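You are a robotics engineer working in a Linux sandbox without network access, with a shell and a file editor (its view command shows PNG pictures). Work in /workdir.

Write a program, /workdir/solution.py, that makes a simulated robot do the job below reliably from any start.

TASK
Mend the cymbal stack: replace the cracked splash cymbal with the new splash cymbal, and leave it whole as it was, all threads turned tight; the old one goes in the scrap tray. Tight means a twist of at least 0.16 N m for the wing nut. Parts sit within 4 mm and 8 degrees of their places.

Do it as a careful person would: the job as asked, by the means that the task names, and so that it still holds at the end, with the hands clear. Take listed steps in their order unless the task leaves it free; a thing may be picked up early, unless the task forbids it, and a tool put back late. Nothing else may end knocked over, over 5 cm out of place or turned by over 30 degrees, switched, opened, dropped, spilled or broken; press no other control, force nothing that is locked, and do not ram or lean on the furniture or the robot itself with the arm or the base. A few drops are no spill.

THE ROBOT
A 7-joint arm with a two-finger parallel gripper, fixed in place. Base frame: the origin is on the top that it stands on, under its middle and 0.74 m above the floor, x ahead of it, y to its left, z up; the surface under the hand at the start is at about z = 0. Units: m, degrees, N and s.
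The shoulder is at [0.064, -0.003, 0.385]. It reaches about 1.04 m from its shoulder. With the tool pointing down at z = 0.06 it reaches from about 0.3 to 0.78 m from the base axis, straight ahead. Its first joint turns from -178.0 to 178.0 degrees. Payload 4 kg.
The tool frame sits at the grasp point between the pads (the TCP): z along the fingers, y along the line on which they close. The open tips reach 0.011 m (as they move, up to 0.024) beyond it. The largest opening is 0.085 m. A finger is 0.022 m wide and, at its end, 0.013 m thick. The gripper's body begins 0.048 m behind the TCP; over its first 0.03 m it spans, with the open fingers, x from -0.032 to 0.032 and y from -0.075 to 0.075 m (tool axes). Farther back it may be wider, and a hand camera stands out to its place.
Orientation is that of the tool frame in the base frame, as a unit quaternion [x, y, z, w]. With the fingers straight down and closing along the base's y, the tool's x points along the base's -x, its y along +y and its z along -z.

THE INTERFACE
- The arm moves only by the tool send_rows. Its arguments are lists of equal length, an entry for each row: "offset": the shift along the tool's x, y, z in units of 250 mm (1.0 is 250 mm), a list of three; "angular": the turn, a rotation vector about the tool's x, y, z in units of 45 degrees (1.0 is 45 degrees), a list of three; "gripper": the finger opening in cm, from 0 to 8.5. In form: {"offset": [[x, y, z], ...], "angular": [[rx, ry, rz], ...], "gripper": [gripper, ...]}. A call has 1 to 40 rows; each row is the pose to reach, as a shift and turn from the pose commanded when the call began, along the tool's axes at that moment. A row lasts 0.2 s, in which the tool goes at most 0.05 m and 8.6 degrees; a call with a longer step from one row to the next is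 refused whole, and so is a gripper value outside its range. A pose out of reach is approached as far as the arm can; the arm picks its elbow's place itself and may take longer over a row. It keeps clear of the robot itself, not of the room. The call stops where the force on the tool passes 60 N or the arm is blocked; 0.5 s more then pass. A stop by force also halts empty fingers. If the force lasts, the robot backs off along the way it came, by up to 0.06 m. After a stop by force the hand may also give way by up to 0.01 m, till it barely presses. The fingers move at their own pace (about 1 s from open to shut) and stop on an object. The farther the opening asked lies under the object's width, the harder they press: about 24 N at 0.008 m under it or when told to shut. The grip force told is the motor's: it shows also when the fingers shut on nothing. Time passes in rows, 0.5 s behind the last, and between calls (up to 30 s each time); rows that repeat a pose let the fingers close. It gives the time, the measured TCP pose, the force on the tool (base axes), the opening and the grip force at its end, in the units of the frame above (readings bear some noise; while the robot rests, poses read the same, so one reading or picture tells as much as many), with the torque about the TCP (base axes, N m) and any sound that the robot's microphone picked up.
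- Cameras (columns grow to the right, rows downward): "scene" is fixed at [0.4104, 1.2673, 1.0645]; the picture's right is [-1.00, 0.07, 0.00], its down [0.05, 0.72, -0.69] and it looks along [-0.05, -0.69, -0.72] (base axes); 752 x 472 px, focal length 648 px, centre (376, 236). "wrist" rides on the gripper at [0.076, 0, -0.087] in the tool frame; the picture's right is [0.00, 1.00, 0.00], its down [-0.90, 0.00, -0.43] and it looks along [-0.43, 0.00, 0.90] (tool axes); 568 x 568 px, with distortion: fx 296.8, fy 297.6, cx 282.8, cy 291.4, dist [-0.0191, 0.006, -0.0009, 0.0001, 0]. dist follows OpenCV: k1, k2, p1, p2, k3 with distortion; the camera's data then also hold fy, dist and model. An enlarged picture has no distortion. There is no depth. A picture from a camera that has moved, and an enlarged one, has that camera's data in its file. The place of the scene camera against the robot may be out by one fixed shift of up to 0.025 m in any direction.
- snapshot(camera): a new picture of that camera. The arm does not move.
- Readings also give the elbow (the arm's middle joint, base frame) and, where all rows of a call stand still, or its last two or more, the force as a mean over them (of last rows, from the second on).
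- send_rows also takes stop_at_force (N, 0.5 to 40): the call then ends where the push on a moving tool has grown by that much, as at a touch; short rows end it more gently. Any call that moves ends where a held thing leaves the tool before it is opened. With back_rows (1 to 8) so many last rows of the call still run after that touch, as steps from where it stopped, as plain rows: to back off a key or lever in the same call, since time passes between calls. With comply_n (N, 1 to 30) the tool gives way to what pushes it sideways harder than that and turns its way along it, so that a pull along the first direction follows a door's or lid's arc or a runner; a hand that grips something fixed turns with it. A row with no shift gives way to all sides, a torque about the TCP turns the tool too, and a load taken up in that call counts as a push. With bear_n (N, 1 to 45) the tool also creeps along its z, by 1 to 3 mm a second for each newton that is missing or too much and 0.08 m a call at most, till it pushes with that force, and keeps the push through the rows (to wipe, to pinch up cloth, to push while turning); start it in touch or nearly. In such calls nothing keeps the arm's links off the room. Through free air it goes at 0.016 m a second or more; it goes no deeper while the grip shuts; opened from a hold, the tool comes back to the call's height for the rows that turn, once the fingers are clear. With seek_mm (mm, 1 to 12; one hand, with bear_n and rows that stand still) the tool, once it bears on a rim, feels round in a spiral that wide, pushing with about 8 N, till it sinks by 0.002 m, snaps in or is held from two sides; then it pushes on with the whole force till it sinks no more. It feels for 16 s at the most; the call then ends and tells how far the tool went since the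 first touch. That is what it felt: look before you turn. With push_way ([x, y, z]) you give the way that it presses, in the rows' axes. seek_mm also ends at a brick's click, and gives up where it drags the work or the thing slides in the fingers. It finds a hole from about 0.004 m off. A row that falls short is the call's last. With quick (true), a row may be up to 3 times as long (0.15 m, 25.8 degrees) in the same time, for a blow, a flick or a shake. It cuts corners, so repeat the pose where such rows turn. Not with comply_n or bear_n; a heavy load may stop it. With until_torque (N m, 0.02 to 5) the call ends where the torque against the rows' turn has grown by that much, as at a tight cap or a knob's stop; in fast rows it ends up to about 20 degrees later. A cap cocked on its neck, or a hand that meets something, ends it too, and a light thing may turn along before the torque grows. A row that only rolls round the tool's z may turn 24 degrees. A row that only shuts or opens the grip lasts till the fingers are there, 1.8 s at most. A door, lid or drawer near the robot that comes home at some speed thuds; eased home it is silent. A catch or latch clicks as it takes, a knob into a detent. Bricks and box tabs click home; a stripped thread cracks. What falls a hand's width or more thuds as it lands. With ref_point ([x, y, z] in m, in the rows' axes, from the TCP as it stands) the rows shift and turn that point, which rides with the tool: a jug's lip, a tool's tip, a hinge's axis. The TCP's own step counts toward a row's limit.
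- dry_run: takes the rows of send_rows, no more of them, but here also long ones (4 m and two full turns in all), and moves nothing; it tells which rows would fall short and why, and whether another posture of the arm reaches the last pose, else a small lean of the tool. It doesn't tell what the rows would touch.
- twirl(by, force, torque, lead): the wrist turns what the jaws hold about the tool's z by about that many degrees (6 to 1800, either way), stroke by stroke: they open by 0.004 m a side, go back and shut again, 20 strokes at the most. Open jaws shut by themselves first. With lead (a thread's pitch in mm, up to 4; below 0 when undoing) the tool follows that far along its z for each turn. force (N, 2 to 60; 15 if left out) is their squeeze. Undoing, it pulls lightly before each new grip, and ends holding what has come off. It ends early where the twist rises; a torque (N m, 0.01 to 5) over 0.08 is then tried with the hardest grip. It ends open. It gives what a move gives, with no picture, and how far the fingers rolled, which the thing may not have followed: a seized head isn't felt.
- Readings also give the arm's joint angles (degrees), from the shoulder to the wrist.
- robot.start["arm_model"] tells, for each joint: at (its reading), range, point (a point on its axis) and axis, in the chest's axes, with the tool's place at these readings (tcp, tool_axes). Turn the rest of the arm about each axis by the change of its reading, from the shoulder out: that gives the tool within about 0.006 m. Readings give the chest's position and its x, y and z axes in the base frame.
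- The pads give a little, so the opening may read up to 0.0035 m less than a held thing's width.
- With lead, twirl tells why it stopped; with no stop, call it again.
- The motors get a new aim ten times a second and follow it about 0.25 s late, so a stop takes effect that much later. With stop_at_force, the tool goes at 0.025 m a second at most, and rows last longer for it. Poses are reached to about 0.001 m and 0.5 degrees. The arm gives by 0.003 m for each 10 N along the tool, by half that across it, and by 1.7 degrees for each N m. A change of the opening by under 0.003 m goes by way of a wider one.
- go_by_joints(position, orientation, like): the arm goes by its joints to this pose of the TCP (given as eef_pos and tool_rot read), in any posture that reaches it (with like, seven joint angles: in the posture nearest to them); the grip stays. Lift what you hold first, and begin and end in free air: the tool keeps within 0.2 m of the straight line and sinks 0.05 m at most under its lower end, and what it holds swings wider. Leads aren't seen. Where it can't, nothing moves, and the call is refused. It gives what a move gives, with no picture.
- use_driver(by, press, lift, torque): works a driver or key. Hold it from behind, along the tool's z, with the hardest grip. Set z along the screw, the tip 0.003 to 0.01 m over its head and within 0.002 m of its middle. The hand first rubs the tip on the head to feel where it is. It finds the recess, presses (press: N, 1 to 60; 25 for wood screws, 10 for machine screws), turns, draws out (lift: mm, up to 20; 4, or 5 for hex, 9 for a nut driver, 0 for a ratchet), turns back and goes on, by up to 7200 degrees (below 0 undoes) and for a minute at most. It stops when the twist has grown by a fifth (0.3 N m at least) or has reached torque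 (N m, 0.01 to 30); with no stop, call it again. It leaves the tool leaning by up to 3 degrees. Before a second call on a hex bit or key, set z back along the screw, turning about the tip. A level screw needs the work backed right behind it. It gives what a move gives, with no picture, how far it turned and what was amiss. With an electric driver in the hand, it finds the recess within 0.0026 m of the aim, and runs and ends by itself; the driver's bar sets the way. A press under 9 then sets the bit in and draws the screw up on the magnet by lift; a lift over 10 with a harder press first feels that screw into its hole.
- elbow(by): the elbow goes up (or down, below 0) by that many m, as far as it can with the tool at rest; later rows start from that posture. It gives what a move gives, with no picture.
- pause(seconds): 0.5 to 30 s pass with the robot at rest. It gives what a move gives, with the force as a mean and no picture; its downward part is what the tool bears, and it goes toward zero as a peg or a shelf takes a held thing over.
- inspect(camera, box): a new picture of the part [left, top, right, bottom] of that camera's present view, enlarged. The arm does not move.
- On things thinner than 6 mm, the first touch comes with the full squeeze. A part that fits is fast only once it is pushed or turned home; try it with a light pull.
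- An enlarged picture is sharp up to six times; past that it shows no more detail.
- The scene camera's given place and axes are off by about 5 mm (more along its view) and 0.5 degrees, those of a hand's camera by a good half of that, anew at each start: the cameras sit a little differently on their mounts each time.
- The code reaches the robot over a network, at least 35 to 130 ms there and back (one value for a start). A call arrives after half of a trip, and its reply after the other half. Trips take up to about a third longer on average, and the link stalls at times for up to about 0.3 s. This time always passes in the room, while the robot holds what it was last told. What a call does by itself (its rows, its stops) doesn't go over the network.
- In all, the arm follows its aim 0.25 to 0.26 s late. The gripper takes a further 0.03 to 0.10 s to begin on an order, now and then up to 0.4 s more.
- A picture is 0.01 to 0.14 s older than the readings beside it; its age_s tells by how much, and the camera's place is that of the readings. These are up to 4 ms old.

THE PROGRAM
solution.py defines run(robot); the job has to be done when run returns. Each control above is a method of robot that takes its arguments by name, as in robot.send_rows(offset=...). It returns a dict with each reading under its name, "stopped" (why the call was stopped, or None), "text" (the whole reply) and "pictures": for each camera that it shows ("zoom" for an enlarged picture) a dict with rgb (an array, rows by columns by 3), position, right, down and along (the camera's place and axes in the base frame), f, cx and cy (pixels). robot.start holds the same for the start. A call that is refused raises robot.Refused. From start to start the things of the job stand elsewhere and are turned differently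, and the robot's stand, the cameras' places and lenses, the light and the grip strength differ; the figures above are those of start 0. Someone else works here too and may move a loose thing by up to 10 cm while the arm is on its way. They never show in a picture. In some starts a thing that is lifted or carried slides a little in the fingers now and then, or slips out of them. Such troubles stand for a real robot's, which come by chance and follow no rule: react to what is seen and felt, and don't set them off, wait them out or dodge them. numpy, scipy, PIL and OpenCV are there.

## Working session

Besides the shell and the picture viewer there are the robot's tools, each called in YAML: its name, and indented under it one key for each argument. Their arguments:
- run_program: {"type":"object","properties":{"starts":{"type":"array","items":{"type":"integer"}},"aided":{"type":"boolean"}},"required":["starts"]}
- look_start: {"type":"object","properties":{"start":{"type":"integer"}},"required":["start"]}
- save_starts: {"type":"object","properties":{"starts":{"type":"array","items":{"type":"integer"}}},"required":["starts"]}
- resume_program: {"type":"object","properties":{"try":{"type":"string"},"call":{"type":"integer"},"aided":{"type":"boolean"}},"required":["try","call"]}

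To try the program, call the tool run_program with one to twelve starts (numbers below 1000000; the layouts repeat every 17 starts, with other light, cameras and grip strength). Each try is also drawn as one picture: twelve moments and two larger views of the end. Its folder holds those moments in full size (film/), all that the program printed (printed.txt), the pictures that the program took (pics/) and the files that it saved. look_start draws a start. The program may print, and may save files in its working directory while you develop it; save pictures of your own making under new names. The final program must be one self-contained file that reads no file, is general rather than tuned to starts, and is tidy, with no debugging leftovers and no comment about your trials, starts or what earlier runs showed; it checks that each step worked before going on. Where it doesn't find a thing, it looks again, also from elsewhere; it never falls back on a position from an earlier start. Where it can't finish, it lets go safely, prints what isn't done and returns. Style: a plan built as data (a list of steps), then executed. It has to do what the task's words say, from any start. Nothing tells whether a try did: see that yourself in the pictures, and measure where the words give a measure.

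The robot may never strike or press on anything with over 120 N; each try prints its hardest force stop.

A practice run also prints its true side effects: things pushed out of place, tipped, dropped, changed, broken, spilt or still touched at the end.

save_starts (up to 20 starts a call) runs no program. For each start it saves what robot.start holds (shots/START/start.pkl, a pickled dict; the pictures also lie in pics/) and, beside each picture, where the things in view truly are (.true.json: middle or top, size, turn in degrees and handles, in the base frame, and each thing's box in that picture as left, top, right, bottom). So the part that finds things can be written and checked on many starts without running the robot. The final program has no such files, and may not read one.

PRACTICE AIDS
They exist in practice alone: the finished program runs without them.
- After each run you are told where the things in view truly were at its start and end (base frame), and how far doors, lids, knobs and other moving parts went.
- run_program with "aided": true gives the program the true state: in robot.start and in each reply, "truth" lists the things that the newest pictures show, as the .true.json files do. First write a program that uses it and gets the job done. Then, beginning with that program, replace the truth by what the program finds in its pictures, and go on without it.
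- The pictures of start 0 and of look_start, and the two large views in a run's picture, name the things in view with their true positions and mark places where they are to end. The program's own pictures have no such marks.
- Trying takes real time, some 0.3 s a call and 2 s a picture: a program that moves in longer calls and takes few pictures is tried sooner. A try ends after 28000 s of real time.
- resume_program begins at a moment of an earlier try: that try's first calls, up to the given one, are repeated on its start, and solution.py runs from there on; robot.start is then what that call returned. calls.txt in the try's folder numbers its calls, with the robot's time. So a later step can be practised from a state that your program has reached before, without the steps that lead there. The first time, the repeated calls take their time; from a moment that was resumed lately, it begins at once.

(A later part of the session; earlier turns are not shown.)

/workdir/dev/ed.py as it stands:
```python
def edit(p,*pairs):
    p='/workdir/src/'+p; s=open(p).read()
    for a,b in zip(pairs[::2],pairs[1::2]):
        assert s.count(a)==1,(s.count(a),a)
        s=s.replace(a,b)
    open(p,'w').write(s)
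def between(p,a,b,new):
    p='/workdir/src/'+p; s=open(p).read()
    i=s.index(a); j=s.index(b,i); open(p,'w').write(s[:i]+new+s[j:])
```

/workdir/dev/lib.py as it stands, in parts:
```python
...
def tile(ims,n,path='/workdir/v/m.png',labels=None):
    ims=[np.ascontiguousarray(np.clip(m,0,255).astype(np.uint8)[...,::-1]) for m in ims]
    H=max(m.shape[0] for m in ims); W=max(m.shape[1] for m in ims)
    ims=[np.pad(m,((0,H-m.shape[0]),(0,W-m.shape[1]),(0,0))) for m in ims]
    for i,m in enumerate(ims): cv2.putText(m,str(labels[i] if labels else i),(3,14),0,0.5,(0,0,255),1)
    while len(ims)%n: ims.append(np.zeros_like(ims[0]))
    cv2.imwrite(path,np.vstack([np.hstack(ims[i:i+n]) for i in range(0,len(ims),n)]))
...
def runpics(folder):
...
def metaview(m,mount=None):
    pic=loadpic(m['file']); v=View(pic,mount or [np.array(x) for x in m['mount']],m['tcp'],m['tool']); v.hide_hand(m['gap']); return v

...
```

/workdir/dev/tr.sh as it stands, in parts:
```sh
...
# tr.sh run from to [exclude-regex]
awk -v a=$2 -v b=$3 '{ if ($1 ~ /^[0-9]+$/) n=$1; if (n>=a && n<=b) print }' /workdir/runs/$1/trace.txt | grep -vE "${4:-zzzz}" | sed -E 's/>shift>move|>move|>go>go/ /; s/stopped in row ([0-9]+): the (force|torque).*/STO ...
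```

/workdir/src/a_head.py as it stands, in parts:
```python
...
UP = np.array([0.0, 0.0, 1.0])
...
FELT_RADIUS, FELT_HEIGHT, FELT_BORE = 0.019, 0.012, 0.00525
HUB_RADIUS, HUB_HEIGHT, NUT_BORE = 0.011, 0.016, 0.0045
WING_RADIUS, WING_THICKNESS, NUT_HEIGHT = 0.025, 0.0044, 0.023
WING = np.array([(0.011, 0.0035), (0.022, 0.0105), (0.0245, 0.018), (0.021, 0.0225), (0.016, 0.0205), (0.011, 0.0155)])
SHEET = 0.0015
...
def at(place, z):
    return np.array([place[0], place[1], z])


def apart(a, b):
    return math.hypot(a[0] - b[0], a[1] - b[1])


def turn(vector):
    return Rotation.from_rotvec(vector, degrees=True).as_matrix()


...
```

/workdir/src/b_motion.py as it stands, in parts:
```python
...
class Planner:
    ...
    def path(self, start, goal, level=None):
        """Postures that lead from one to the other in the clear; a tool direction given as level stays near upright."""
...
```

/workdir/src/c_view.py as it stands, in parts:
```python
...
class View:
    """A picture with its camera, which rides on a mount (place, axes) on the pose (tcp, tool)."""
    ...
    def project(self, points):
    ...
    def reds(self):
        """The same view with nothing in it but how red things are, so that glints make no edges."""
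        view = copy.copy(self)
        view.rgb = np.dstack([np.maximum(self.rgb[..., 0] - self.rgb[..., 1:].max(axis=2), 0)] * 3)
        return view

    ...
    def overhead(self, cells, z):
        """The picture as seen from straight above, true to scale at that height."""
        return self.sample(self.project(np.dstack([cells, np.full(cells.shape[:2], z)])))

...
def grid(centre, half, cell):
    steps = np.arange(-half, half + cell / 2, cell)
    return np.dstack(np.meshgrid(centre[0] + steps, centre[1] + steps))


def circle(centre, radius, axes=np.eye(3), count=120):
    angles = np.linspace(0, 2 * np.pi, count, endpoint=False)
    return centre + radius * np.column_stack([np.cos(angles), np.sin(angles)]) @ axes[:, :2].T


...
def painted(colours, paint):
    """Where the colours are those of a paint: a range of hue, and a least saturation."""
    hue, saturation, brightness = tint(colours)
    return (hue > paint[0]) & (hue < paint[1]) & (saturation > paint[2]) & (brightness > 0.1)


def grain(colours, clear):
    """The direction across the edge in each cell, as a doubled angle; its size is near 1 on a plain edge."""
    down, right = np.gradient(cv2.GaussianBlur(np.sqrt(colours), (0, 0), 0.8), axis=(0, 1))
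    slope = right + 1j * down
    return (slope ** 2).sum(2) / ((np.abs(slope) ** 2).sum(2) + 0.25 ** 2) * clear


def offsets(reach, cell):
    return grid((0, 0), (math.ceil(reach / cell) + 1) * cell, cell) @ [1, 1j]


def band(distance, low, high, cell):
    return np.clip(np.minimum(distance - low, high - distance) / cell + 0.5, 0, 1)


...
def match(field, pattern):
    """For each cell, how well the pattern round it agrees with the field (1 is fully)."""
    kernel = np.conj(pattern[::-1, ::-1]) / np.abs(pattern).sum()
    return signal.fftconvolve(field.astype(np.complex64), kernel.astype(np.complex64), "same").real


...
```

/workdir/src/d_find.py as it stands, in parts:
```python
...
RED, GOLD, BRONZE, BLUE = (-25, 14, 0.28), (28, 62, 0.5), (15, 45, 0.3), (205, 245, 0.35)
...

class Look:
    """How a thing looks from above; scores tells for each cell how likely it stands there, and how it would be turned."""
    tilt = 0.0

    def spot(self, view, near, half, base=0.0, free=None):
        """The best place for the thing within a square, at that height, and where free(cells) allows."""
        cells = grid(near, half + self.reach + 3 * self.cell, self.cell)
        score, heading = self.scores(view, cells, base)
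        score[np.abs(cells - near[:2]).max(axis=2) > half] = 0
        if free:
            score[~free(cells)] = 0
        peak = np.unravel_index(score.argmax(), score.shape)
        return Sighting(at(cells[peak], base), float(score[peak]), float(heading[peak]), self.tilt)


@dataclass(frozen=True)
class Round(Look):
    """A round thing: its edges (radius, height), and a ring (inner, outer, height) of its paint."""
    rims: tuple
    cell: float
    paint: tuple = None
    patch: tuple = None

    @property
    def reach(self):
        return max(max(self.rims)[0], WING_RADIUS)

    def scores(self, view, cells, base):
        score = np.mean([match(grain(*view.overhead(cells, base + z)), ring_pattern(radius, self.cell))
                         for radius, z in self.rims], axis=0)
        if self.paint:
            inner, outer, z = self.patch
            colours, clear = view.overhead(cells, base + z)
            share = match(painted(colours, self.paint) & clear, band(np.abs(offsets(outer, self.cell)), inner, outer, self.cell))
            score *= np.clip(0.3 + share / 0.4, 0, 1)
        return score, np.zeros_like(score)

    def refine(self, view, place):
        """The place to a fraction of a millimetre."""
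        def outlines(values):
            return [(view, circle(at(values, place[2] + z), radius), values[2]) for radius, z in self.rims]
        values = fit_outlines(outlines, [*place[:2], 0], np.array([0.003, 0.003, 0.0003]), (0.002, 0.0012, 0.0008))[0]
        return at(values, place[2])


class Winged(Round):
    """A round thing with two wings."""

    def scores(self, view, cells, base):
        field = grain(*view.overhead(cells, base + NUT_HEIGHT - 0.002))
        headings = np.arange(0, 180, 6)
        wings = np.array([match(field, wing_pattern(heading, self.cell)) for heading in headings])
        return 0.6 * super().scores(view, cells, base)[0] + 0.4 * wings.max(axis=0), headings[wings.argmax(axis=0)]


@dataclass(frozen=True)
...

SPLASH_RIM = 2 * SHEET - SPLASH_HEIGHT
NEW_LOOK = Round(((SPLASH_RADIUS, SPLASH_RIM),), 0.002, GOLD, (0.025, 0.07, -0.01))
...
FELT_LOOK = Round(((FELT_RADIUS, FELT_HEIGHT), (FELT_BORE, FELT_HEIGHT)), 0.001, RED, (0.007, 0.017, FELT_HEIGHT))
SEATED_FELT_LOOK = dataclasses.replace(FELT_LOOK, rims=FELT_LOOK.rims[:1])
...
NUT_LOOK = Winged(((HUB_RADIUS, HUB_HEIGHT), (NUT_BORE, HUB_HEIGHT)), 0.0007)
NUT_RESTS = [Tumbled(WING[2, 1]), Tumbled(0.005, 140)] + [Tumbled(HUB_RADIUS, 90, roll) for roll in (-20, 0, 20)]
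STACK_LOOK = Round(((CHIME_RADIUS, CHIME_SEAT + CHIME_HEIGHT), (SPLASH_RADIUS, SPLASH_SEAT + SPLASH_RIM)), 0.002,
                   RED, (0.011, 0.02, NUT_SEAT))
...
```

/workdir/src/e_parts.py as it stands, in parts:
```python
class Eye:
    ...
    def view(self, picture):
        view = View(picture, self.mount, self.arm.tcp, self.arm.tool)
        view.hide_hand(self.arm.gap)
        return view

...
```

```bash
cd /workdir; grep -v "^   spot" runs/046_start77/trace.txt | grep -B22 -A14 "left the fingers" | sed -E 's/attempt>//; s/, /,/g' | cut -c1-300; cat dev/pics.py
```

```text
94 202 unscrew>lift>shift>move [360.6,388.3,218.0] h132 F[0.3,-0.1,0.1] T0.02 g20.4/24 
95 204 park>go>go [361.3,388.4,260.6] h132 F[0.8,0.3,-0.6] T-0.01 g20.4/24 q[17,51,-67,88,48,74,131] dq0 
96 209 park>go>go [435.0,342.6,222.5] h18 F[0.0,0.0,-0.7] T0.02 g20.4/25 q[25,48,-34,77,25,71,48] dq1 
97 214 park>go>go [560.7,313.8,259.8] h-93 F[0.4,0.4,-1.1] T0.01 g20.4/25 q[32,45,-1,66,1,69,-35] dq1 
98 216 park>go>go [560.7,313.5,87.3] h-93 F[-0.4,0.2,-1.0] T-0.01 g20.4/25 q[32,58,0,74,0,48,-35] dq1 
   go cost 2.5 of 240 cpu 1.5
99 219 park>sink>shift>move [561.0,313.4,41.9] h-93 F[0.2,-1.1,0.2] T0.0 g20.4/25 
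100 221 park>sink>shift>move [560.9,313.4,28.3] h-93 F[-0.3,0.3,0.0] T0.0 g20.4/25 stopped in row 10: the force on the tool changed by as much as was asked; the commanded pose now lies on the r
101 223 park>grip>move [560.9,313.4,28.3] h-93 F[0.0,0.1,-0.1] T-0.01 g35.8/0 
102 224 park>shift>move [560.7,313.1,92.8] h-93 F[-0.1,0.2,0.6] T0.01 g35.8/0 
103 225 take_dish>move [561.0,313.3,93.0] h-93 F[-0.2,0.1,0.3] T0.0 g21.5/0 
104 228 take_dish>go>go [560.8,313.3,259.9] h-93 F[0.5,0.2,-0.3] T0.01 g21.5/0 q[32,45,0,66,0,68,-35] dq0 
105 232 take_dish>go>go [393.9,352.2,212.4] h26 F[-0.2,0.8,-0.3] T0.01 g21.5/0 q[59,55,-7,69,31,88,43] dq0 
106 237 take_dish>go>go [273.9,440.7,260.1] h150 F[-0.6,0.9,0.6] T0.0 g21.5/0 q[87,65,-13,72,61,107,121] dq0 
107 238 take_dish>go>go [273.9,441.0,191.1] h149 F[-0.7,0.2,-0.8] T0.02 g21.5/0 q[88,72,-13,70,61,104,117] dq0 
   go cost 0.7 of 102 cpu 0.8
108 238 take_dish>confirm>look [273.9,441.0,191.1] h149 F[-0.7,0.2,-0.8] T0.02 g21.5/0 PIC9 new[191,284,74]/0 felt[360,389,115]/0 chime[360,388,131]/0 felt[360,388,129]/0 nut[561,314,12]/0 cracked[360,389,101]/0 
109 240 take_dish>move [278.7,438.3,160.0] h149 F[-0.2,0.1,0.5] T0.04 g21.5/0 
110 241 take_dish>move [283.3,434.5,148.6] h149 F[-0.7,-0.8,-0.1] T0.02 g21.5/0 
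111 243 take_dish>move [312.3,417.5,148.8] h149 F[-0.7,0.5,-0.1] T0.0 g21.5/0 
112 246 take_dish [310.1,419.2,141.7] h149 F[0.1,-0.4,-0.1] T-0.01 g1.8/20 
113 248 take_dish>lift>shift>move [310.6,419.0,221.8] h149 F[-0.3,0.2,-0.3] T0.04 g0.2/20 stopped in row 9: the held thing left the tool; the commanded pose is now the measured one
   TROUBLE ('the part left the fingers',)
114 250 recover>shift>move [310.7,419.1,262.7] h149 F[-0.1,-0.3,-0.6] T0.05 g55.3/0 
115 254 recover>look_down>go>go [403.6,414.7,235.2] h120 F[-0.2,0.1,-1.3] T0.0 g62.0/0 q[48,40,-4,81,3,59,157] dq4 
   go cost 0.2 of 12 cpu 0.1
116 254 recover>look_down>look [403.6,414.7,235.2] h120 F[-0.2,0.1,-1.3] T0.0 g62.0/0 PIC10 felt[360,389,101]/0 new[191,284,74]/0 felt[361,388,115]/0 chime[360,388,131]/0 felt[370,380,142]/85 nut[561,314,12]/0 cracked[360,389,101]/0 
117 255 take_dish>move [403.3,414.9,235.4] h120 F[0.0,-0.2,0.0] T-0.01 g21.9/0 
118 260 take_dish>go>go [274.1,440.1,259.8] h149 F[0.5,-0.4,0.1] T0.0 g21.9/0 q[88,64,-12,72,61,106,121] dq1 
119 261 take_dish>go>go [273.9,440.5,191.9] h149 F[-0.4,-0.7,0.9] T-0.02 g21.9/0 q[88,72,-12,70,61,104,117] dq1 
   go cost 0.4 of 102 cpu 0.8
120 261 take_dish>confirm>look [273.9,440.5,191.9] h149 F[-0.4,-0.7,0.9] T-0.02 g21.9/0 PIC11 new[191,284,74]/0 felt[361,388,115]/0 chime[360,388,131]/0 felt[370,380,142]/85 nut[561,314,12]/0 cracked[360,389,101]/0 
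121 262 take_dish>move [277.8,437.8,160.4] h149 F[0.3,-0.2,-0.3] T0.01 g21.9/0 
122 264 take_dish>move [283.3,434.1,148.8] h149 F[0.4,0.1,0.4] T0.0 g21.9/0 
123 264 take_dish>settle>shift>move [283.3,435.5,149.0] h149 F[1.0,0.3,0.5] T0.03 g21.9/0 
124 265 take_dish>settle>shift>move [284.2,433.9,148.8] h149 F[-0.3,-1.0,0.2] T-0.02 g21.9/0 
125 266 take_dish>settle>shift>move [283.2,435.5,147.9] h149 F[0.4,0.3,-1.5] T0.03 g21.9/0 
import sys; sys.path.insert(0,'/workdir/dev')
from lib import *
f='/workdir/runs/'+sys.argv[1]; meta=runpics(f); idx=[int(a) for a in sys.argv[2].split(',')]
size=int(sys.argv[3]) if len(sys.argv)>3 else 480
ims=[]
for i in idx:
    im=cv2.imread(meta[i]['file'])[...,::-1]; ims.append(cv2.resize(im,(size,int(size*im.shape[0]/im.shape[1])),interpolation=cv2.INTER_AREA))
    print(i,meta[i]['who'],(meta[i]['tcp']*1e3).round(1),[(t['name'],(np.array(t.get('centre',t.get('top')))*1e3).round(1).tolist(),t.get('tilt')) for t in meta[i]['truth'] if any(k in t['name'] for k in ('splash','felt','chime','nut'))])
tile(ims,min(len(ims),max(1,1600//size)),labels=idx)
```

```bash
cd /workdir && for f in runs/0[0-3][0-9]_*/trace.txt runs/046*/trace.txt; do if grep -q INJECT $f; then continue; fi; if grep -q "left the tool" $f; then echo "== $f"; grep -v "^   spot" $f | grep -B3 "left the tool" | sed -E 's/attempt>//; s/, /,/g; s/ PIC([0-9]+) .*/ PIC\1/; s/; the commanded.*//' | cut -c1-170; fi; done; python3 dev/pics.py 046_start77 9,10,11 500
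```

```text
== runs/023_start49/trace.txt
249 472 take_dish>settle>shift>move [344.8,512.3,32.9] h169 F[0.3,-0.5,-0.5] T-0.02 g21.9/0 
250 474 take_dish>move [376.5,505.5,32.6] h169 F[-0.1,0.5,-0.5] T-0.03 g21.9/0 
251 478 take_dish [385.6,503.0,53.3] h169 F[-0.1,-0.3,2.1] T-0.04 g2.3/32 
252 481 take_dish>lift>shift>move [386.1,503.3,124.4] h169 F[-0.7,0.5,-0.6] T0.02 g0.1/30 stopped in row 8: the held thing left the tool
== runs/031_start64/trace.txt
227 458 take_dish>settle>shift>move [319.8,573.3,32.6] h174 F[-0.4,-0.8,0.7] T-0.03 g21.4/0 
228 461 take_dish>move [353.2,569.9,33.9] h174 F[-0.1,0.2,1.2] T0.03 g21.4/0 
229 465 take_dish [361.9,568.5,54.5] h174 F[0.4,0.0,0.2] T-0.01 g2.0/20 
230 467 take_dish>lift>shift>move [362.6,568.4,126.1] h174 F[-0.9,0.6,0.3] T0.02 g0.0/20 stopped in row 8: the held thing left the tool
== runs/031_start66/trace.txt
125 264 park>go>go [367.2,508.6,133.1] h160 F[0.4,-0.6,-0.9] T-0.03 g2.0/28 q[81,65,-1,72,55,69,135] dq1 
   go cost 4.2 of 112 cpu 0.7
126 268 park>sink>shift>move [367.0,510.0,59.0] h160 F[-0.5,-0.1,0.5] T0.04 g1.5/28 
127 270 park>sink>shift>move [366.7,508.9,42.9] h160 F[0.2,0.5,-1.0] T-0.01 g0.1/28 stopped in row 11: the held thing left the tool
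== runs/031_start71/trace.txt
95 200 unscrew>nut_is_fast>move [360.7,388.9,175.0] h132 F[-0.1,-0.0,-0.7] T0.03 g20.5/34 
96 201 unscrew>nut_is_fast>move [361.0,388.8,170.2] h132 F[-0.2,-0.6,-0.9] T0.03 g20.5/34 
97 203 unscrew>lift>shift>move [360.4,388.6,218.5] h132 F[0.1,-0.1,0.2] T-0.01 g20.5/34 
98 206 park>go>go [457.5,314.2,214.9] h46 F[-0.1,-1.0,0.2] T0.01 g0.0/27 q[24,40,-23,89,18,54,83] dq27 heard: thud | stopped: the held thing left the tool
--
242 470 take_dish>move [349.2,585.8,33.1] h166 F[-0.1,-0.5,0.4] T-0.03 g21.9/0 
243 472 take_dish>move [381.7,578.1,32.8] h166 F[-0.3,-0.2,0.3] T0.02 g21.9/0 
244 476 take_dish [390.5,575.9,53.6] h166 F[0.3,0.0,0.2] T-0.01 g1.9/28 
245 478 take_dish>lift>shift>move [390.4,577.0,106.8] h166 F[-0.7,0.2,0.6] T-0.03 g0.0/26 stopped in row 8: the held thing left the tool
== runs/046_start77/trace.txt
110 241 take_dish>move [283.3,434.5,148.6] h149 F[-0.7,-0.8,-0.1] T0.02 g21.5/0 
111 243 take_dish>move [312.3,417.5,148.8] h149 F[-0.7,0.5,-0.1] T0.0 g21.5/0 
112 246 take_dish [310.1,419.2,141.7] h149 F[0.1,-0.4,-0.1] T-0.01 g1.8/20 
113 248 take_dish>lift>shift>move [310.6,419.0,221.8] h149 F[-0.3,0.2,-0.3] T0.04 g0.2/20 stopped in row 9: the held thing left the tool
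9 attempt>take_dish>confirm>look [273.9 441.  191.1] [('new splash cymbal', [191.0, 284.0, 74.0], 0), ('cymbal felt', [360.0, 389.0, 115.0], 0), ('cup chime', [360.0, 388.0, 131.0], 0), ('cymbal felt', [360.0, 388.0, 129.0], 0), ('wing nut', [561.0, 314.0, 12.0], 0), ('cracked splash cymbal', [360.0, 389.0, 101.0], 0)]
10 attempt>recover>look_down>look [403.6 414.7 235.2] [('cymbal felt', [360.0, 389.0, 101.0], 0), ('new splash cymbal', [191.0, 284.0, 74.0], 0), ('cymbal felt', [361.0, 388.0, 115.0], 0), ('cup chime', [360.0, 388.0, 131.0], 0), ('cymbal felt', [370.0, 380.0, 142.0], 85), ('wing nut', [561.0, 314.0, 12.0], 0), ('cracked splash cymbal', [360.0, 389.0, 101.0], 0)]
11 attempt>take_dish>confirm>look [273.9 440.5 191.9] [('new splash cymbal', [191.0, 284.0, 74.0], 0), ('cymbal felt', [361.0, 388.0, 115.0], 0), ('cup chime', [360.0, 388.0, 131.0], 0), ('cymbal felt', [370.0, 380.0, 142.0], 85), ('wing nut', [561.0, 314.0, 12.0], 0), ('cracked splash cymbal', [360.0, 389.0, 101.0], 0)]
```

View /workdir/v/m.png

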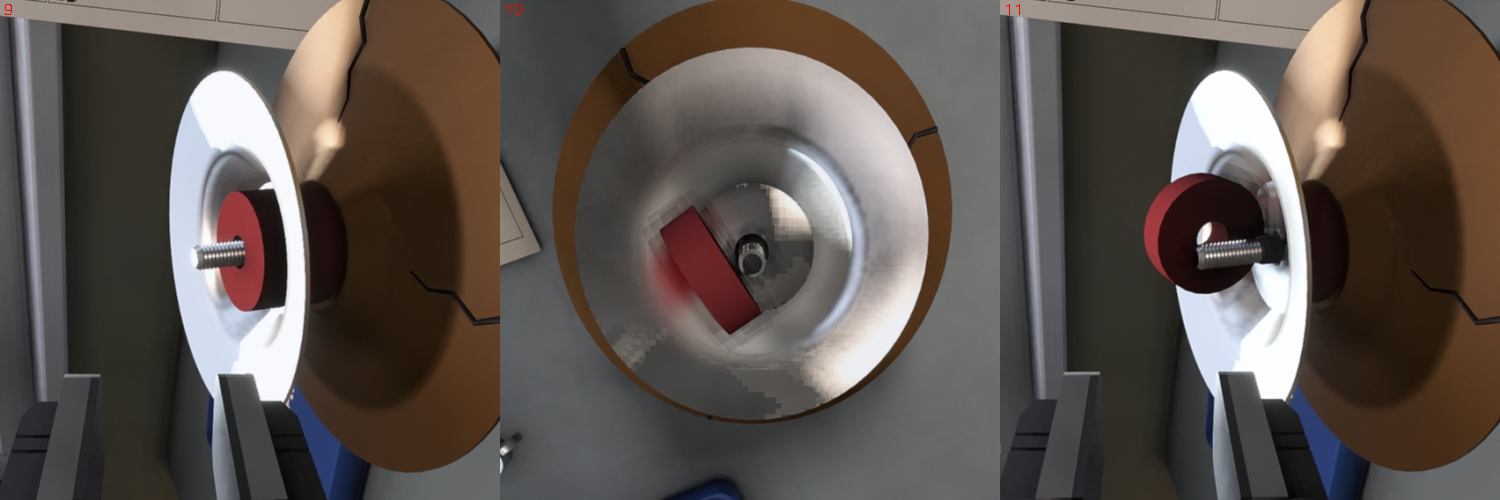

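```bash
cd /workdir && python3 dev/sum.py '031*' | cut -c1-420; python3 dev/sum.py '046*' | cut -c1-420
```

```text
031_start63 !the stand is no longer where it was !the stand is no longer where it was !the stand is no longer where it was !the stand is no longer where it was !the stand is no longer where it was !the stand is no longer where it was !no clear way for the arm !no clear way for the arm !no clear way for the arm !no clear way for the arm !no clear way for the arm !no clear way for the arm !the stand is no longer where 
031_start64 sp[-1.2,0.0,0.0] fe[-0.1,0.0,-0.0] !the part left the fingers ch[-2.6,0.0,0.3] ch[-0.3,0.0,0.7] nu[-0.1,0.0,-0.2] | tw 0.23 z160.9 lat 7@89unscrew {'stopped in row #: the held thing left the too': 1}
031_start65 sp[0.0,0.0,0.0] fe[-0.1,0.0,0.0] ch[-1.9,0.0,2.8] ch[-0.4,0.0,1.0] nu[-0.5,0.0,0.3] | tw 0.26 z162.7 lat 4@82unscrew 
031_start66 !the part left the fingers sp[1.2,0.0,0.0] spNone[0.0,0.0,0.0] spNone[0.0,0.0,0.0] spNone[0.0,0.0,0.0] spNone[0.0,0.0,0.0] spNone[0.0,0.0,0.0] p5s0 fe[-0.5,0.0,0.0] ch[-0.2,0.0,1.4] ch[-0.1,0.0,0.2] nu[0.2,0.0,-0.6] | tw 0.25 z161.3 lat 6@313tighten {'stopped in row #: the held thing left the too': 1}
031_start67 sp[0.2,0.0,0.0] fe[0.1,0.0,-0.1] p0s1 ch[0.5,0.0,3.0] ch[-0.8,0.0,1.7] ch[0.3,0.0,-0.7] p1s0 nu[0.2,0.0,-0.5] | tw 0.23 z162.1 lat 8@85unscrew 
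031_start68 sp[-0.7,0.0,0.0] p0s1 !the fingers touched something on the  fe[0.1,0.0,-0.8] chNone[0.0,0.0,0.0] chNone[-0.7,0.0,1.0] chNone[-0.1,0.0,0.6] chNone[-0.1,0.0,0.5] chNone[0.0,0.0,-0.1] chNone[-0.1,0.0,0.3] chNone[0.0,0.0,-0.1] chNone[-0.1,0.0,0.3] chNone[-0.1,0.0,0.5] chNone[0.2,0.0,-0.8] chNone[-0.1,0.0,-0.1] chNone[0.1,0.0,-0.5] ch[0.4,0.0,0.3] ch[-0.1,0.0,0.2] p7s0 nu[0.3,0.0,-0.5] | tw 0.23 z161.6 lat 5@
031_start69 sp[-0.8,0.0,0.0] p0s1 fe[-0.7,0.0,0.5] p0s1 ch[-1.9,0.0,3.8] ch[0.7,0.0,-1.6] ch[0.3,0.0,-0.9] p1s0 nu[0.3,0.0,-0.4] | tw 0.24 z161.5 lat 6@52unscrew 
031_start70 sp[1.0,0.0,0.0] fe[-0.3,0.0,0.0] ch[0.7,0.0,1.8] ch[-1.0,0.0,2.3] nu[-0.0,0.0,-0.1] | tw 0.23 z160.6 lat 8@278tighten 
031_start71 !the part left the fingers !the middle felt did not come down on  sp[-4.0,0.0,0.0] spNone[0.0,0.0,0.0] spNone[0.0,0.0,0.0] spNone[0.0,0.0,0.0] spNone[0.0,0.0,0.0] spNone[0.0,0.0,0.0] p5s0 fe[-1.2,0.0,1.2] fe[0.9,0.0,-1.0] p1s1 !the part left the fingers ch[-1.8,0.0,2.8] ch[-0.2,0.0,0.5] !the wing nut is not to be seen !the wing nut is not to be seen !the wing nut is not to be seen !the wing nut is not to 
031_start72 !the middle felt did not come down on  !the cracked splash may no longer be w sp[-0.2,0.0,0.0] fe[-0.9,0.0,1.1] ch[0.3,0.0,3.2] ch[-0.6,0.0,1.5] nu[-0.3,0.0,0.1] | tw 0.22 z160.7 lat 4@30unscrew 
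031_start73 sp[-2.5,0.0,0.3] p0s1 fe[-1.6,0.0,1.0] p0s1 ch[-0.5,0.0,0.7] ch[-0.6,0.0,-0.2] nu[-1.0,0.0,0.3] nu[-0.1,0.0,0.0] p1s0 | tw 0.24 z161.2 lat 4@284tighten 
031_start74 sp[-0.3,0.0,0.0] fe[-0.4,0.0,-0.3] ch[-0.7,0.0,1.3] ch[-0.2,0.0,0.3] nu[0.0,0.0,-0.4] | tw 0.24 z162.5 lat 5@76unscrew 
046_start75 sp[-1.1,0.0,-0.0] spNone[0.0,0.0,0.0] spNone[0.0,0.0,0.0] p2s1 fe[-0.2,0.0,-0.1] p0s1 ch[0.2,0.0,2.7] ch[-1.1,0.0,2.5] nu[-0.2,0.0,-0.3] | tw 0.29 z161.3 lat 6@65unscrew 
046_start76 sp[-0.1,0.0,0.0] fe[-0.7,0.0,0.7] ch[-0.4,0.0,1.6] ch[-1.7,0.0,3.2] nu[0.1,0.0,-0.4] | tw 0.23 z161.0 lat 5@35unscrew 
046_start77 !the part left the fingers sp[-0.4,0.0,0.0] fe[0.1,0.0,-0.2] chNone[0.0,0.0,0.0] chNone[0.0,0.0,0.0] chNone[0.0,0.0,0.0] chNone[0.0,0.0,0.0] chNone[0.0,0.0,0.0] chNone[0.8,0.0,1.2] chNone[0.0,0.0,0.0] chNone[-0.0,0.0,0.5] chNone[-0.0,0.0,0.1] chNone[0.0,0.0,0.0] chNone[0.0,0.0,0.0] chNone[-0.0,0.0,0.1] chNone[0.0,0.0,0.0] chNone[0.1,0.0,-0.5] chNone[0.0,0.0,0.0] chNone[0.0,0.0,0.0] chNone[0.0,0.0,-0.2] ch
046_start78 sp[-0.5,0.0,0.3] fe[-0.4,0.0,0.3] ch[-1.9,0.0,3.9] ch[-0.4,0.0,0.9] nu[0.1,0.0,-0.4] | tw 0.22 z161.9 lat 5@76unscrew 
046_start79 sp[0.7,0.0,0.0] fe[0.0,0.0,0.4] ch[-1.5,0.0,4.9] ch[0.2,0.0,-0.4] ch[0.1,0.0,-0.2] ch[-0.2,0.0,0.2] p2s1 nu[0.3,0.0,-0.2] | tw 0.27 z161.1 lat 4@38unscrew 
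046_start80 sp[0.2,0.0,0.0] fe[0.2,0.0,-0.6] ch[-2.0,0.0,2.3] ch[-0.2,0.0,0.1] nu[-0.3,0.0,0.3] | tw 0.23 z160.6 lat 4@29unscrew 
046_start81 sp[-0.8,0.0,0.0] fe[0.1,0.0,-0.2] ch[0.0,0.0,2.5] ch[-0.0,0.0,0.1] nu[-0.6,0.0,0.2] | tw 0.22 z160.3 lat 4@84unscrew 
046_start82 !the new splash may no longer be where sp[-0.4,0.0,0.0] fe[0.0,0.0,-0.0] ch[-0.7,0.0,2.7] ch[-0.5,0.0,0.6] nu[0.2,0.0,-0.4] | tw 0.23 z161.2 lat 5@89unscrew 
046_start83 sp[-1.1,0.0,0.0] fe[0.4,0.0,-0.3] ch[0.2,0.0,2.3] ch[0.0,0.0,-0.3] nu[-0.6,0.0,0.6] | tw 0.22 z162.2 lat 7@254tighten 
046_start84 sp[-0.6,0.0,0.0] fe[-0.5,0.0,-0.2] ch[-0.4,0.0,2.7] ch[-0.2,0.0,-0.0] nu[0.2,0.0,-0.4] | tw 0.26 z161.1 lat 5@283tighten 
046_start85 sp[-1.5,0.0,0.3] fe[-0.0,0.0,-0.1] ch[-2.5,0.0,2.9] ch[-0.5,0.0,1.3] nu[0.2,0.0,0.4] | tw 0.24 z161.1 lat 3@288tighten 
046_start86 sp[-0.6,0.0,0.0] fe[-0.5,0.0,0.0] ch[-0.9,0.0,1.7] ch[-0.1,0.0,0.3] nu[-0.0,0.0,-0.3] nu[0.3,0.0,-0.3] p1s0 | tw 0.24 z161.8 lat 4@299tighten 
```

```bash
cd /workdir && cp -r src dev/src_046 && python3 - <<'E'
import sys; sys.path.insert(0,'dev')
from ed import *
between('d_find.py','@dataclass(frozen=True)\nclass Tumbled(Look):','SPLASH_RIM = 2','''@dataclass(frozen=True)
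class Tumbled(Look):
    """The wing nut at rest, tipped about its wings and rolled about its bore; its middle, between the wing tips, is so high."""
    height: float
    tilt: float = 0.0
    roll: float = 0.0
    cell, reach = 0.0008, 0.03
    drum, middle, wings = (HUB_RADIUS, HUB_HEIGHT, NUT_BORE), WING[2, 1], (1, -1)

    def pattern(self, heading, sight):
        """Its edges as they are seen along a line of sight."""
        radius, height, bore = self.drum
        axes = turn(heading * UP) @ turn([self.tilt, 0, 0]) @ turn(self.roll * UP)
        far, near = sorted((0 * UP, height * UP), key=lambda end: -sight @ axes @ end)
        bodies = [(80, np.array([(side * x, y * WING_THICKNESS, z) for x, z in WING for y in (-0.5, 0.5)])) for side in self.wings]
        bodies += [(160, np.vstack([circle(far, radius), circle(near, radius)])), (240, circle(near, radius)), (160, circle(near, bore))]
        sketch = np.zeros((*offsets(self.reach, self.cell).shape, 1), np.uint8)
        for shade, body in bodies:
            points = (body - self.middle * UP) @ axes.T
            corners = (points - points[:, 2:] * sight / sight[2])[:, :2] / self.cell + len(sketch) // 2
            cv2.fillConvexPoly(sketch, cv2.convexHull(np.round(16 * corners).astype(np.int32)), shade, cv2.LINE_AA, 4)
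        return grain(np.dstack([(sketch / 160) ** 2] * 3), True)

    def scores(self, view, cells, base):
        field = grain(*view.overhead(cells, base + self.height))
        sight = at(cells.mean(axis=(0, 1)), base) - view.place
        headings = np.arange(0, 360, 6)
        scores = np.array([match(field, self.pattern(heading, sight)) for heading in headings])
        return scores.max(axis=0), headings[scores.argmax(axis=0)]


class TumbledFelt(Tumbled):
    """A felt that is tipped so far."""
    cell, reach = 0.0012, 0.026
    drum, middle, wings = (FELT_RADIUS, FELT_HEIGHT, FELT_BORE), FELT_HEIGHT / 2, ()

    def scores(self, view, cells, base):
        score, heading = super().scores(view.reds(), cells, base)
        return score * covered(view, cells, RED, (0.0, 0.012, base + self.height), self.cell), heading


''')
edit('d_find.py','''            inner, outer, z = self.patch
            colours, clear = view.overhead(cells, base + z)
            share = match(painted(colours, self.paint) & clear, band(np.abs(offsets(outer, self.cell)), inner, outer, self.cell))
            score *= np.clip(0.3 + share / 0.4, 0, 1)
''','''            score *= covered(view, cells, self.paint, np.add(self.patch, (0, 0, base)), self.cell)
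''','''class Look:
''','''def covered(view, cells, paint, patch, cell):
    """For each cell, a weight that is 1 where enough of a ring (inner, outer, height) round it shows the paint."""
    inner, outer, z = patch
    colours, clear = view.overhead(cells, z)
    share = match(painted(colours, paint) & clear, band(np.abs(offsets(outer, cell)), inner, outer, cell))
    return np.clip(0.3 + share / 0.4, 0, 1)


class Look:
''',
'''NUT_RESTS = [Tumbled(WING[2, 1]), Tumbled(0.005, 140)] + [Tumbled(HUB_RADIUS, 90, roll) for roll in (-20, 0, 20)]
''','''NUT_RESTS = (Tumbled(WING[2, 1]), Tumbled(0.005, 140), *(Tumbled(HUB_RADIUS, 90, roll) for roll in (-20, 0, 20)))
FELT_RESTS = (FELT_LOOK, TumbledFelt(0.012, 25), TumbledFelt(0.017, 55), TumbledFelt(FELT_RADIUS, 90))
''')
E
cat dev/lib.py; cat dev/t35.py
```

```text
import glob,pickle,sys,os,time
src=''.join(open(f).read() for f in sorted(glob.glob('/workdir/src/[a-y]_*.py')))
exec(compile(src,'sol','exec'))
np.set_printoptions(precision=2,suppress=True,linewidth=200)
def logs():
    for s in range(17):
        d=pickle.load(open(glob.glob(f'/workdir/runs/01[78]_start{s}/log.pkl')[0],'rb')); T={}
        for e in d['log']:
            for t in e['truth']: T.setdefault(t['name'],t)
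        yield s,d,T
CAMERA_PLACE=np.array([0.076,0,-0.087]); CAMERA_AXES=np.array([[0.0, -0.9029, -0.4299], [1.0, 0.0, 0.0], [0.0, -0.4299, 0.9029]])
NOM=(CAMERA_PLACE,Rotation.from_matrix(CAMERA_AXES).as_matrix())
def mkview(e,mount=NOM):
    v=View(e['pic'],mount,e['tcp'],e['tool']); v.hide_hand(e['gap']); return v
def tile(ims,n,path='/workdir/v/m.png',labels=None):
    ims=[np.ascontiguousarray(np.clip(m,0,255).astype(np.uint8)[...,::-1]) for m in ims]
    H=max(m.shape[0] for m in ims); W=max(m.shape[1] for m in ims)
    ims=[np.pad(m,((0,H-m.shape[0]),(0,W-m.shape[1]),(0,0))) for m in ims]
    for i,m in enumerate(ims): cv2.putText(m,str(labels[i] if labels else i),(3,14),0,0.5,(0,0,255),1)
    while len(ims)%n: ims.append(np.zeros_like(ims[0]))
    cv2.imwrite(path,np.vstack([np.hstack(ims[i:i+n]) for i in range(0,len(ims),n)]))
def dots(im,px,col=(0,255,0)):
    for p in np.round(px).astype(int).reshape(-1,2):
        if 0<=p[0]<im.shape[1] and 0<=p[1]<im.shape[0]: im[max(p[1]-1,0):p[1]+1,max(p[0]-1,0):p[0]+1]=col
import json
def loadpic(path):
    d=json.load(open(path.replace('.png','.json'))); d['rgb']=cv2.imread(path)[...,::-1].copy(); return d
def fileview(path,gap,mount=NOM):
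    pic=loadpic(path); p,A=camera_pose(pic); tool=A@NOM[1].T
    v=View(pic,mount,p-tool@NOM[0],tool); v.hide_hand(gap); return v
def runpics(folder):
    meta=json.load(open(folder+'/meta.json')); calls=open(folder+'/calls.txt').read()
    files=sorted(f for f in glob.glob(folder+'/pics/*.png') if not os.path.basename(f).startswith('000'))
    files.sort(key=lambda f:int(os.path.basename(f).split('_')[0]))
    assert len(files)==len(meta),(len(files),len(meta))
    for m,f in zip(meta,files):
        m['file']=f; m['tcp']=np.array(m['tcp']); m['tool']=Rotation.from_quat(m['rot']).as_matrix()
        m['T']={}
        for t in m['truth']: m['T'].setdefault(t['name'],[]).append(t)
    return meta
def metaview(m,mount=None):
    pic=loadpic(m['file']); v=View(pic,mount or [np.array(x) for x in m['mount']],m['tcp'],m['tool']); v.hide_hand(m['gap']); return v

def roomof(folder):
    M=runpics(folder); vs=[metaview(m) for m in M if m['who'].endswith('survey>look_down>look')]
    rod=np.array([m['rod'] for m in M if m['rod']][0])
    for view in vs: view.hide(np.vstack([circle(at(rod, z), SPLASH_RADIUS + 0.006, count=24) for z in (0.085, 0.115)]))
    room=Room(); maps=map_table(vs,rod); room.chart(*maps)
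    return room,vs,maps,rod
def loadgo(folder,i=-1):
    g=pickle.load(open(folder+'/gos.pkl','rb'))[i]; room=roomof(folder)[0]
    start=pickle.load(open('/workdir/shots/%d/start.pkl'%(int(folder.split('start')[1])%17),'rb'))
    room.things,room.tray,room.wall=g['things'],g['tray'],g['wall']; pl=Planner(Chain(start),room); pl.load=g['load']
    return pl,g
class Fake:
    def __init__(s,st): s.start=st
def jobof(folder):
    room,vs,maps,rod=roomof(folder); M=runpics(folder)
    job=Job(Fake(pickle.load(open('/workdir/shots/%d/start.pkl'%(int(folder.split('start')[1])%17),'rb'))))
    job.room.chart(*maps); job.rod=rod; job.note_stack(); job.note_tray(spot_tray(vs,rod))
    job.note(NEW,at([t for m in M for t in m['truth'] if t['name']=='new splash cymbal'][0]['centre'],HOLDER_SEAT))
    q,_=job.planner.chain.postures(np.array([at(rod,0.3)]),np.array([facing(heading_of(rod))]),np.array([0])); job.arm.joints=q[0]
    return job
import sys; sys.path.insert(0,'/workdir/dev')
from lib import *
M=runpics('/workdir/runs/'+sys.argv[1])
for i in (map(int,sys.argv[2].split(',')) if len(sys.argv)>2 else range(len(M))):
    m=M[i]
    if 'wing nut' not in m['T']: continue
    t=m['T']['wing nut'][0]; v=metaview(m); c=np.array(t['centre'])
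    if c[2]>0.03: continue
    t0=time.time(); S=[r.spot(v,c,0.02) for r in NUT_RESTS]+[NUT_LOOK.spot(v,c,0.02)]
    far=max(r.spot(v,c,0.11,0,lambda q:np.linalg.norm(q-c[:2],axis=2)>0.04).score for r in NUT_RESTS[:4:3]) if m['tcp'][2]>0.2 else 0
    print(i,f"z{m['tcp'][2]*1e3:.0f} t{t['tilt']} y{t['yaw']:.0f} |",' '.join(f"{s.score:.2f}/{s.heading:.0f}/{apart(s.place,c)*1e3:.0f}" for s in S),f'far {far:.2f} {time.time()-t0:.1f}s')
```

```bash
cd /workdir && cat > dev/t38.py <<'E'
import sys; sys.path.insert(0,'/workdir/dev')
from lib import *
for f in sorted(glob.glob('/workdir/runs/'+sys.argv[1])):
  M=runpics(f); k=0
  for i,m in enumerate(M):
    if 'look_down' not in m['who'] or not ('locate' in m['who'] or 'recover' in m['who']): continue
    v=metaview(m); ch=m['T'].get('cup chime',[None])[0]
    for t in m['T'].get('cymbal felt',[]):
        c=np.array(t['centre'])
        if 0.09<c[2]<0.12 or np.abs(v.project(c)-284).max()>200: continue
        inch=ch is not None and apart(ch['centre'],c)<0.055
        base=(ch['centre'][2]-0.01+0.012) if inch else 0
        S=[r.spot(v,c,0.05,base) for r in FELT_RESTS]
        cup=SEATED_FELT_LOOK.spot(v,np.array(ch['centre']),0.004,base-0.012+SHEET).score if inch else 0
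        print(f[-7:],i,f"z{c[2]*1e3:.0f} t{t['tilt']} r{apart(ch['centre'],c)*1e3 if inch else -1:.0f} cup {cup:.2f} |",' '.join(f"{s.score:.2f}/{s.heading:.0f}/{apart(s.place,c)*1e3:.0f}" for s in S))
        k+=1
    if k>int(sys.argv[2]): break
E
python3 dev/t38.py '046_start77' 14; python3 dev/t38.py '046_start8*' 3
```

```text
start77 10 z142 t85 r13 cup 0.31 | 0.45/0/13 0.49/240/3 0.46/336/2 0.29/168/12
start77 20 z6 t0 r-1 cup 0.00 | 0.91/0/0 0.88/0/1 0.68/0/1 0.22/0/6
start77 24 z21 t164 r29 cup 0.29 | 0.80/0/2 0.82/90/2 0.66/102/2 0.28/78/16
start77 63 z21 t164 r27 cup 0.32 | 0.88/0/1 0.84/258/1 0.68/234/1 0.30/54/4
start77 101 z21 t164 r28 cup 0.30 | 0.87/0/1 0.87/264/2 0.71/252/1 0.32/60/5
start77 126 z21 t164 r30 cup 0.26 | 0.88/0/1 0.87/264/1 0.71/264/1 0.32/252/3
start77 161 z21 t164 r30 cup 0.25 | 0.88/0/1 0.87/246/2 0.72/270/1 0.32/264/4
start77 193 z21 t164 r30 cup 0.23 | 0.88/0/1 0.90/258/1 0.73/270/1 0.35/270/3
start77 225 z21 t165 r31 cup 0.23 | 0.88/0/1 0.88/258/1 0.74/258/1 0.34/264/3
start77 260 z22 t165 r32 cup 0.21 | 0.89/0/1 0.89/258/1 0.75/258/1 0.35/240/4
start77 290 z22 t165 r32 cup 0.21 | 0.88/0/0 0.89/252/1 0.72/252/1 0.34/60/5
start77 324 z22 t165 r34 cup 0.20 | 0.87/0/0 0.89/246/1 0.72/270/1 0.36/246/5
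start77 353 z22 t165 r34 cup 0.21 | 0.89/0/1 0.89/258/1 0.74/258/1 0.35/252/4
start77 390 z22 t165 r34 cup 0.22 | 0.88/0/1 0.89/240/2 0.73/258/1 0.37/246/4
start80 18 z6 t0 r-1 cup 0.00 | 0.86/0/0 0.84/270/1 0.67/258/1 0.21/48/2
start80 22 z8 t0 r1 cup 0.85 | 0.90/0/2 0.76/168/1 0.61/168/1 0.18/336/3
start81 18 z6 t0 r-1 cup 0.00 | 0.90/0/0 0.85/114/1 0.66/150/1 0.19/120/5
start81 22 z8 t0 r1 cup 0.86 | 0.89/0/1 0.79/168/1 0.64/150/1 0.22/66/16
start82 20 z6 t0 r-1 cup 0.00 | 0.91/0/0 0.85/72/1 0.68/90/1 0.21/258/6
start82 24 z8 t0 r1 cup 0.80 | 0.85/0/1 0.79/120/2 0.64/174/1 0.28/54/20
start83 18 z6 t0 r-1 cup 0.00 | 0.91/0/0 0.87/108/1 0.68/90/1 0.23/264/5
start83 22 z8 t0 r1 cup 0.81 | 0.87/0/1 0.79/120/1 0.64/168/1 0.28/234/21
start84 18 z6 t0 r-1 cup 0.00 | 0.89/0/0 0.82/126/1 0.64/156/1 0.23/108/3
start84 22 z8 t0 r1 cup 0.89 | 0.84/0/1 0.87/84/4 0.67/270/2 0.31/324/22
start85 18 z6 t0 r-1 cup 0.00 | 0.90/0/1 0.89/216/1 0.71/210/1 0.25/36/4
start85 22 z8 t0 r1 cup 0.88 | 0.82/0/1 0.82/30/4 0.71/156/3 0.34/138/22
start86 18 z6 t0 r-1 cup 0.00 | 0.95/0/1 0.89/6/1 0.69/18/1 0.23/180/6
start86 22 z8 t0 r1 cup 0.82 | 0.71/0/1 0.81/282/3 0.64/54/2 0.34/114/22
```

```bash
cd /workdir && python3 - <<'E'
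import sys; sys.path.insert(0,'dev')
from lib import *
M=runpics('runs/046_start77'); m=M[10]; v=metaview(m); c=np.array([0.370,0.380,0.142])
cells=grid(c,0.04,0.0012)
a,_=v.overhead(cells,0.152); b,cl=v.reds().overhead(cells,0.152)
g=grain(b,cl); T=FELT_RESTS[3]
ims=[a,b*2,np.dstack([np.abs(g)*255]*3),np.dstack([painted(a,RED)*255]*3)]
for h in (60,150): ims.append(np.dstack([np.abs(T.pattern(h,c-v.place))*255]*3))
tile([cv2.resize(x.astype('f4'),None,fx=5,fy=5,interpolation=0) for x in ims],4)
for base in (0.123,0.128,0.133): print(T.spot(v,c,0.004,base))
E
```

```text
Sighting(place=array([0.37, 0.38, 0.12]), score=0.2896960377693176, heading=72.0, tilt=90)
Sighting(place=array([0.37, 0.38, 0.13]), score=0.28343161940574646, heading=78.0, tilt=90)
Sighting(place=array([0.37, 0.38, 0.13]), score=0.26800817251205444, heading=66.0, tilt=90)
```

View /workdir/v/m.png

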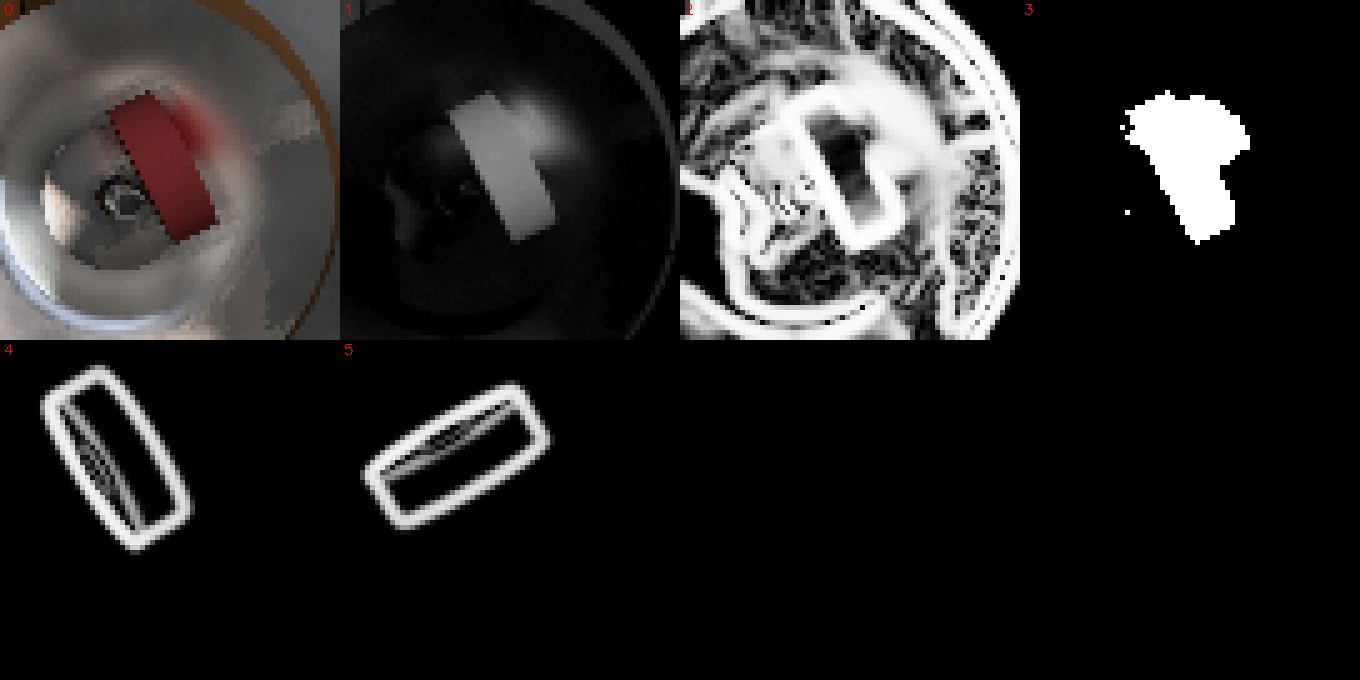

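```bash
cd /workdir && python3 - <<'E'
import sys; sys.path.insert(0,'dev')
from lib import *
M=runpics('runs/046_start77'); m=M[10]; v=metaview(m); c=np.array([0.370,0.380,0.142])
for name,red in (('reds',View.reds),('plain',lambda s:s)):
    View.reds=red
    for t in (40,55,65,74,82,90):
        s=TumbledFelt(0.019,t).spot(v,c,0.05,0.126); print(name,t,f'{s.score:.2f} {s.heading} {apart(s.place,c)*1e3:.0f}')
E
```

```text
reds 40 0.46 240.0 4
reds 55 0.49 54.0 8
reds 65 0.48 240.0 8
reds 74 0.50 240.0 7
reds 82 0.43 66.0 1
reds 90 0.29 78.0 5
plain 40 0.48 252.0 1
plain 55 0.46 66.0 3
plain 65 0.43 54.0 7
plain 74 0.48 246.0 6
plain 82 0.52 60.0 1
plain 90 0.43 246.0 3
```

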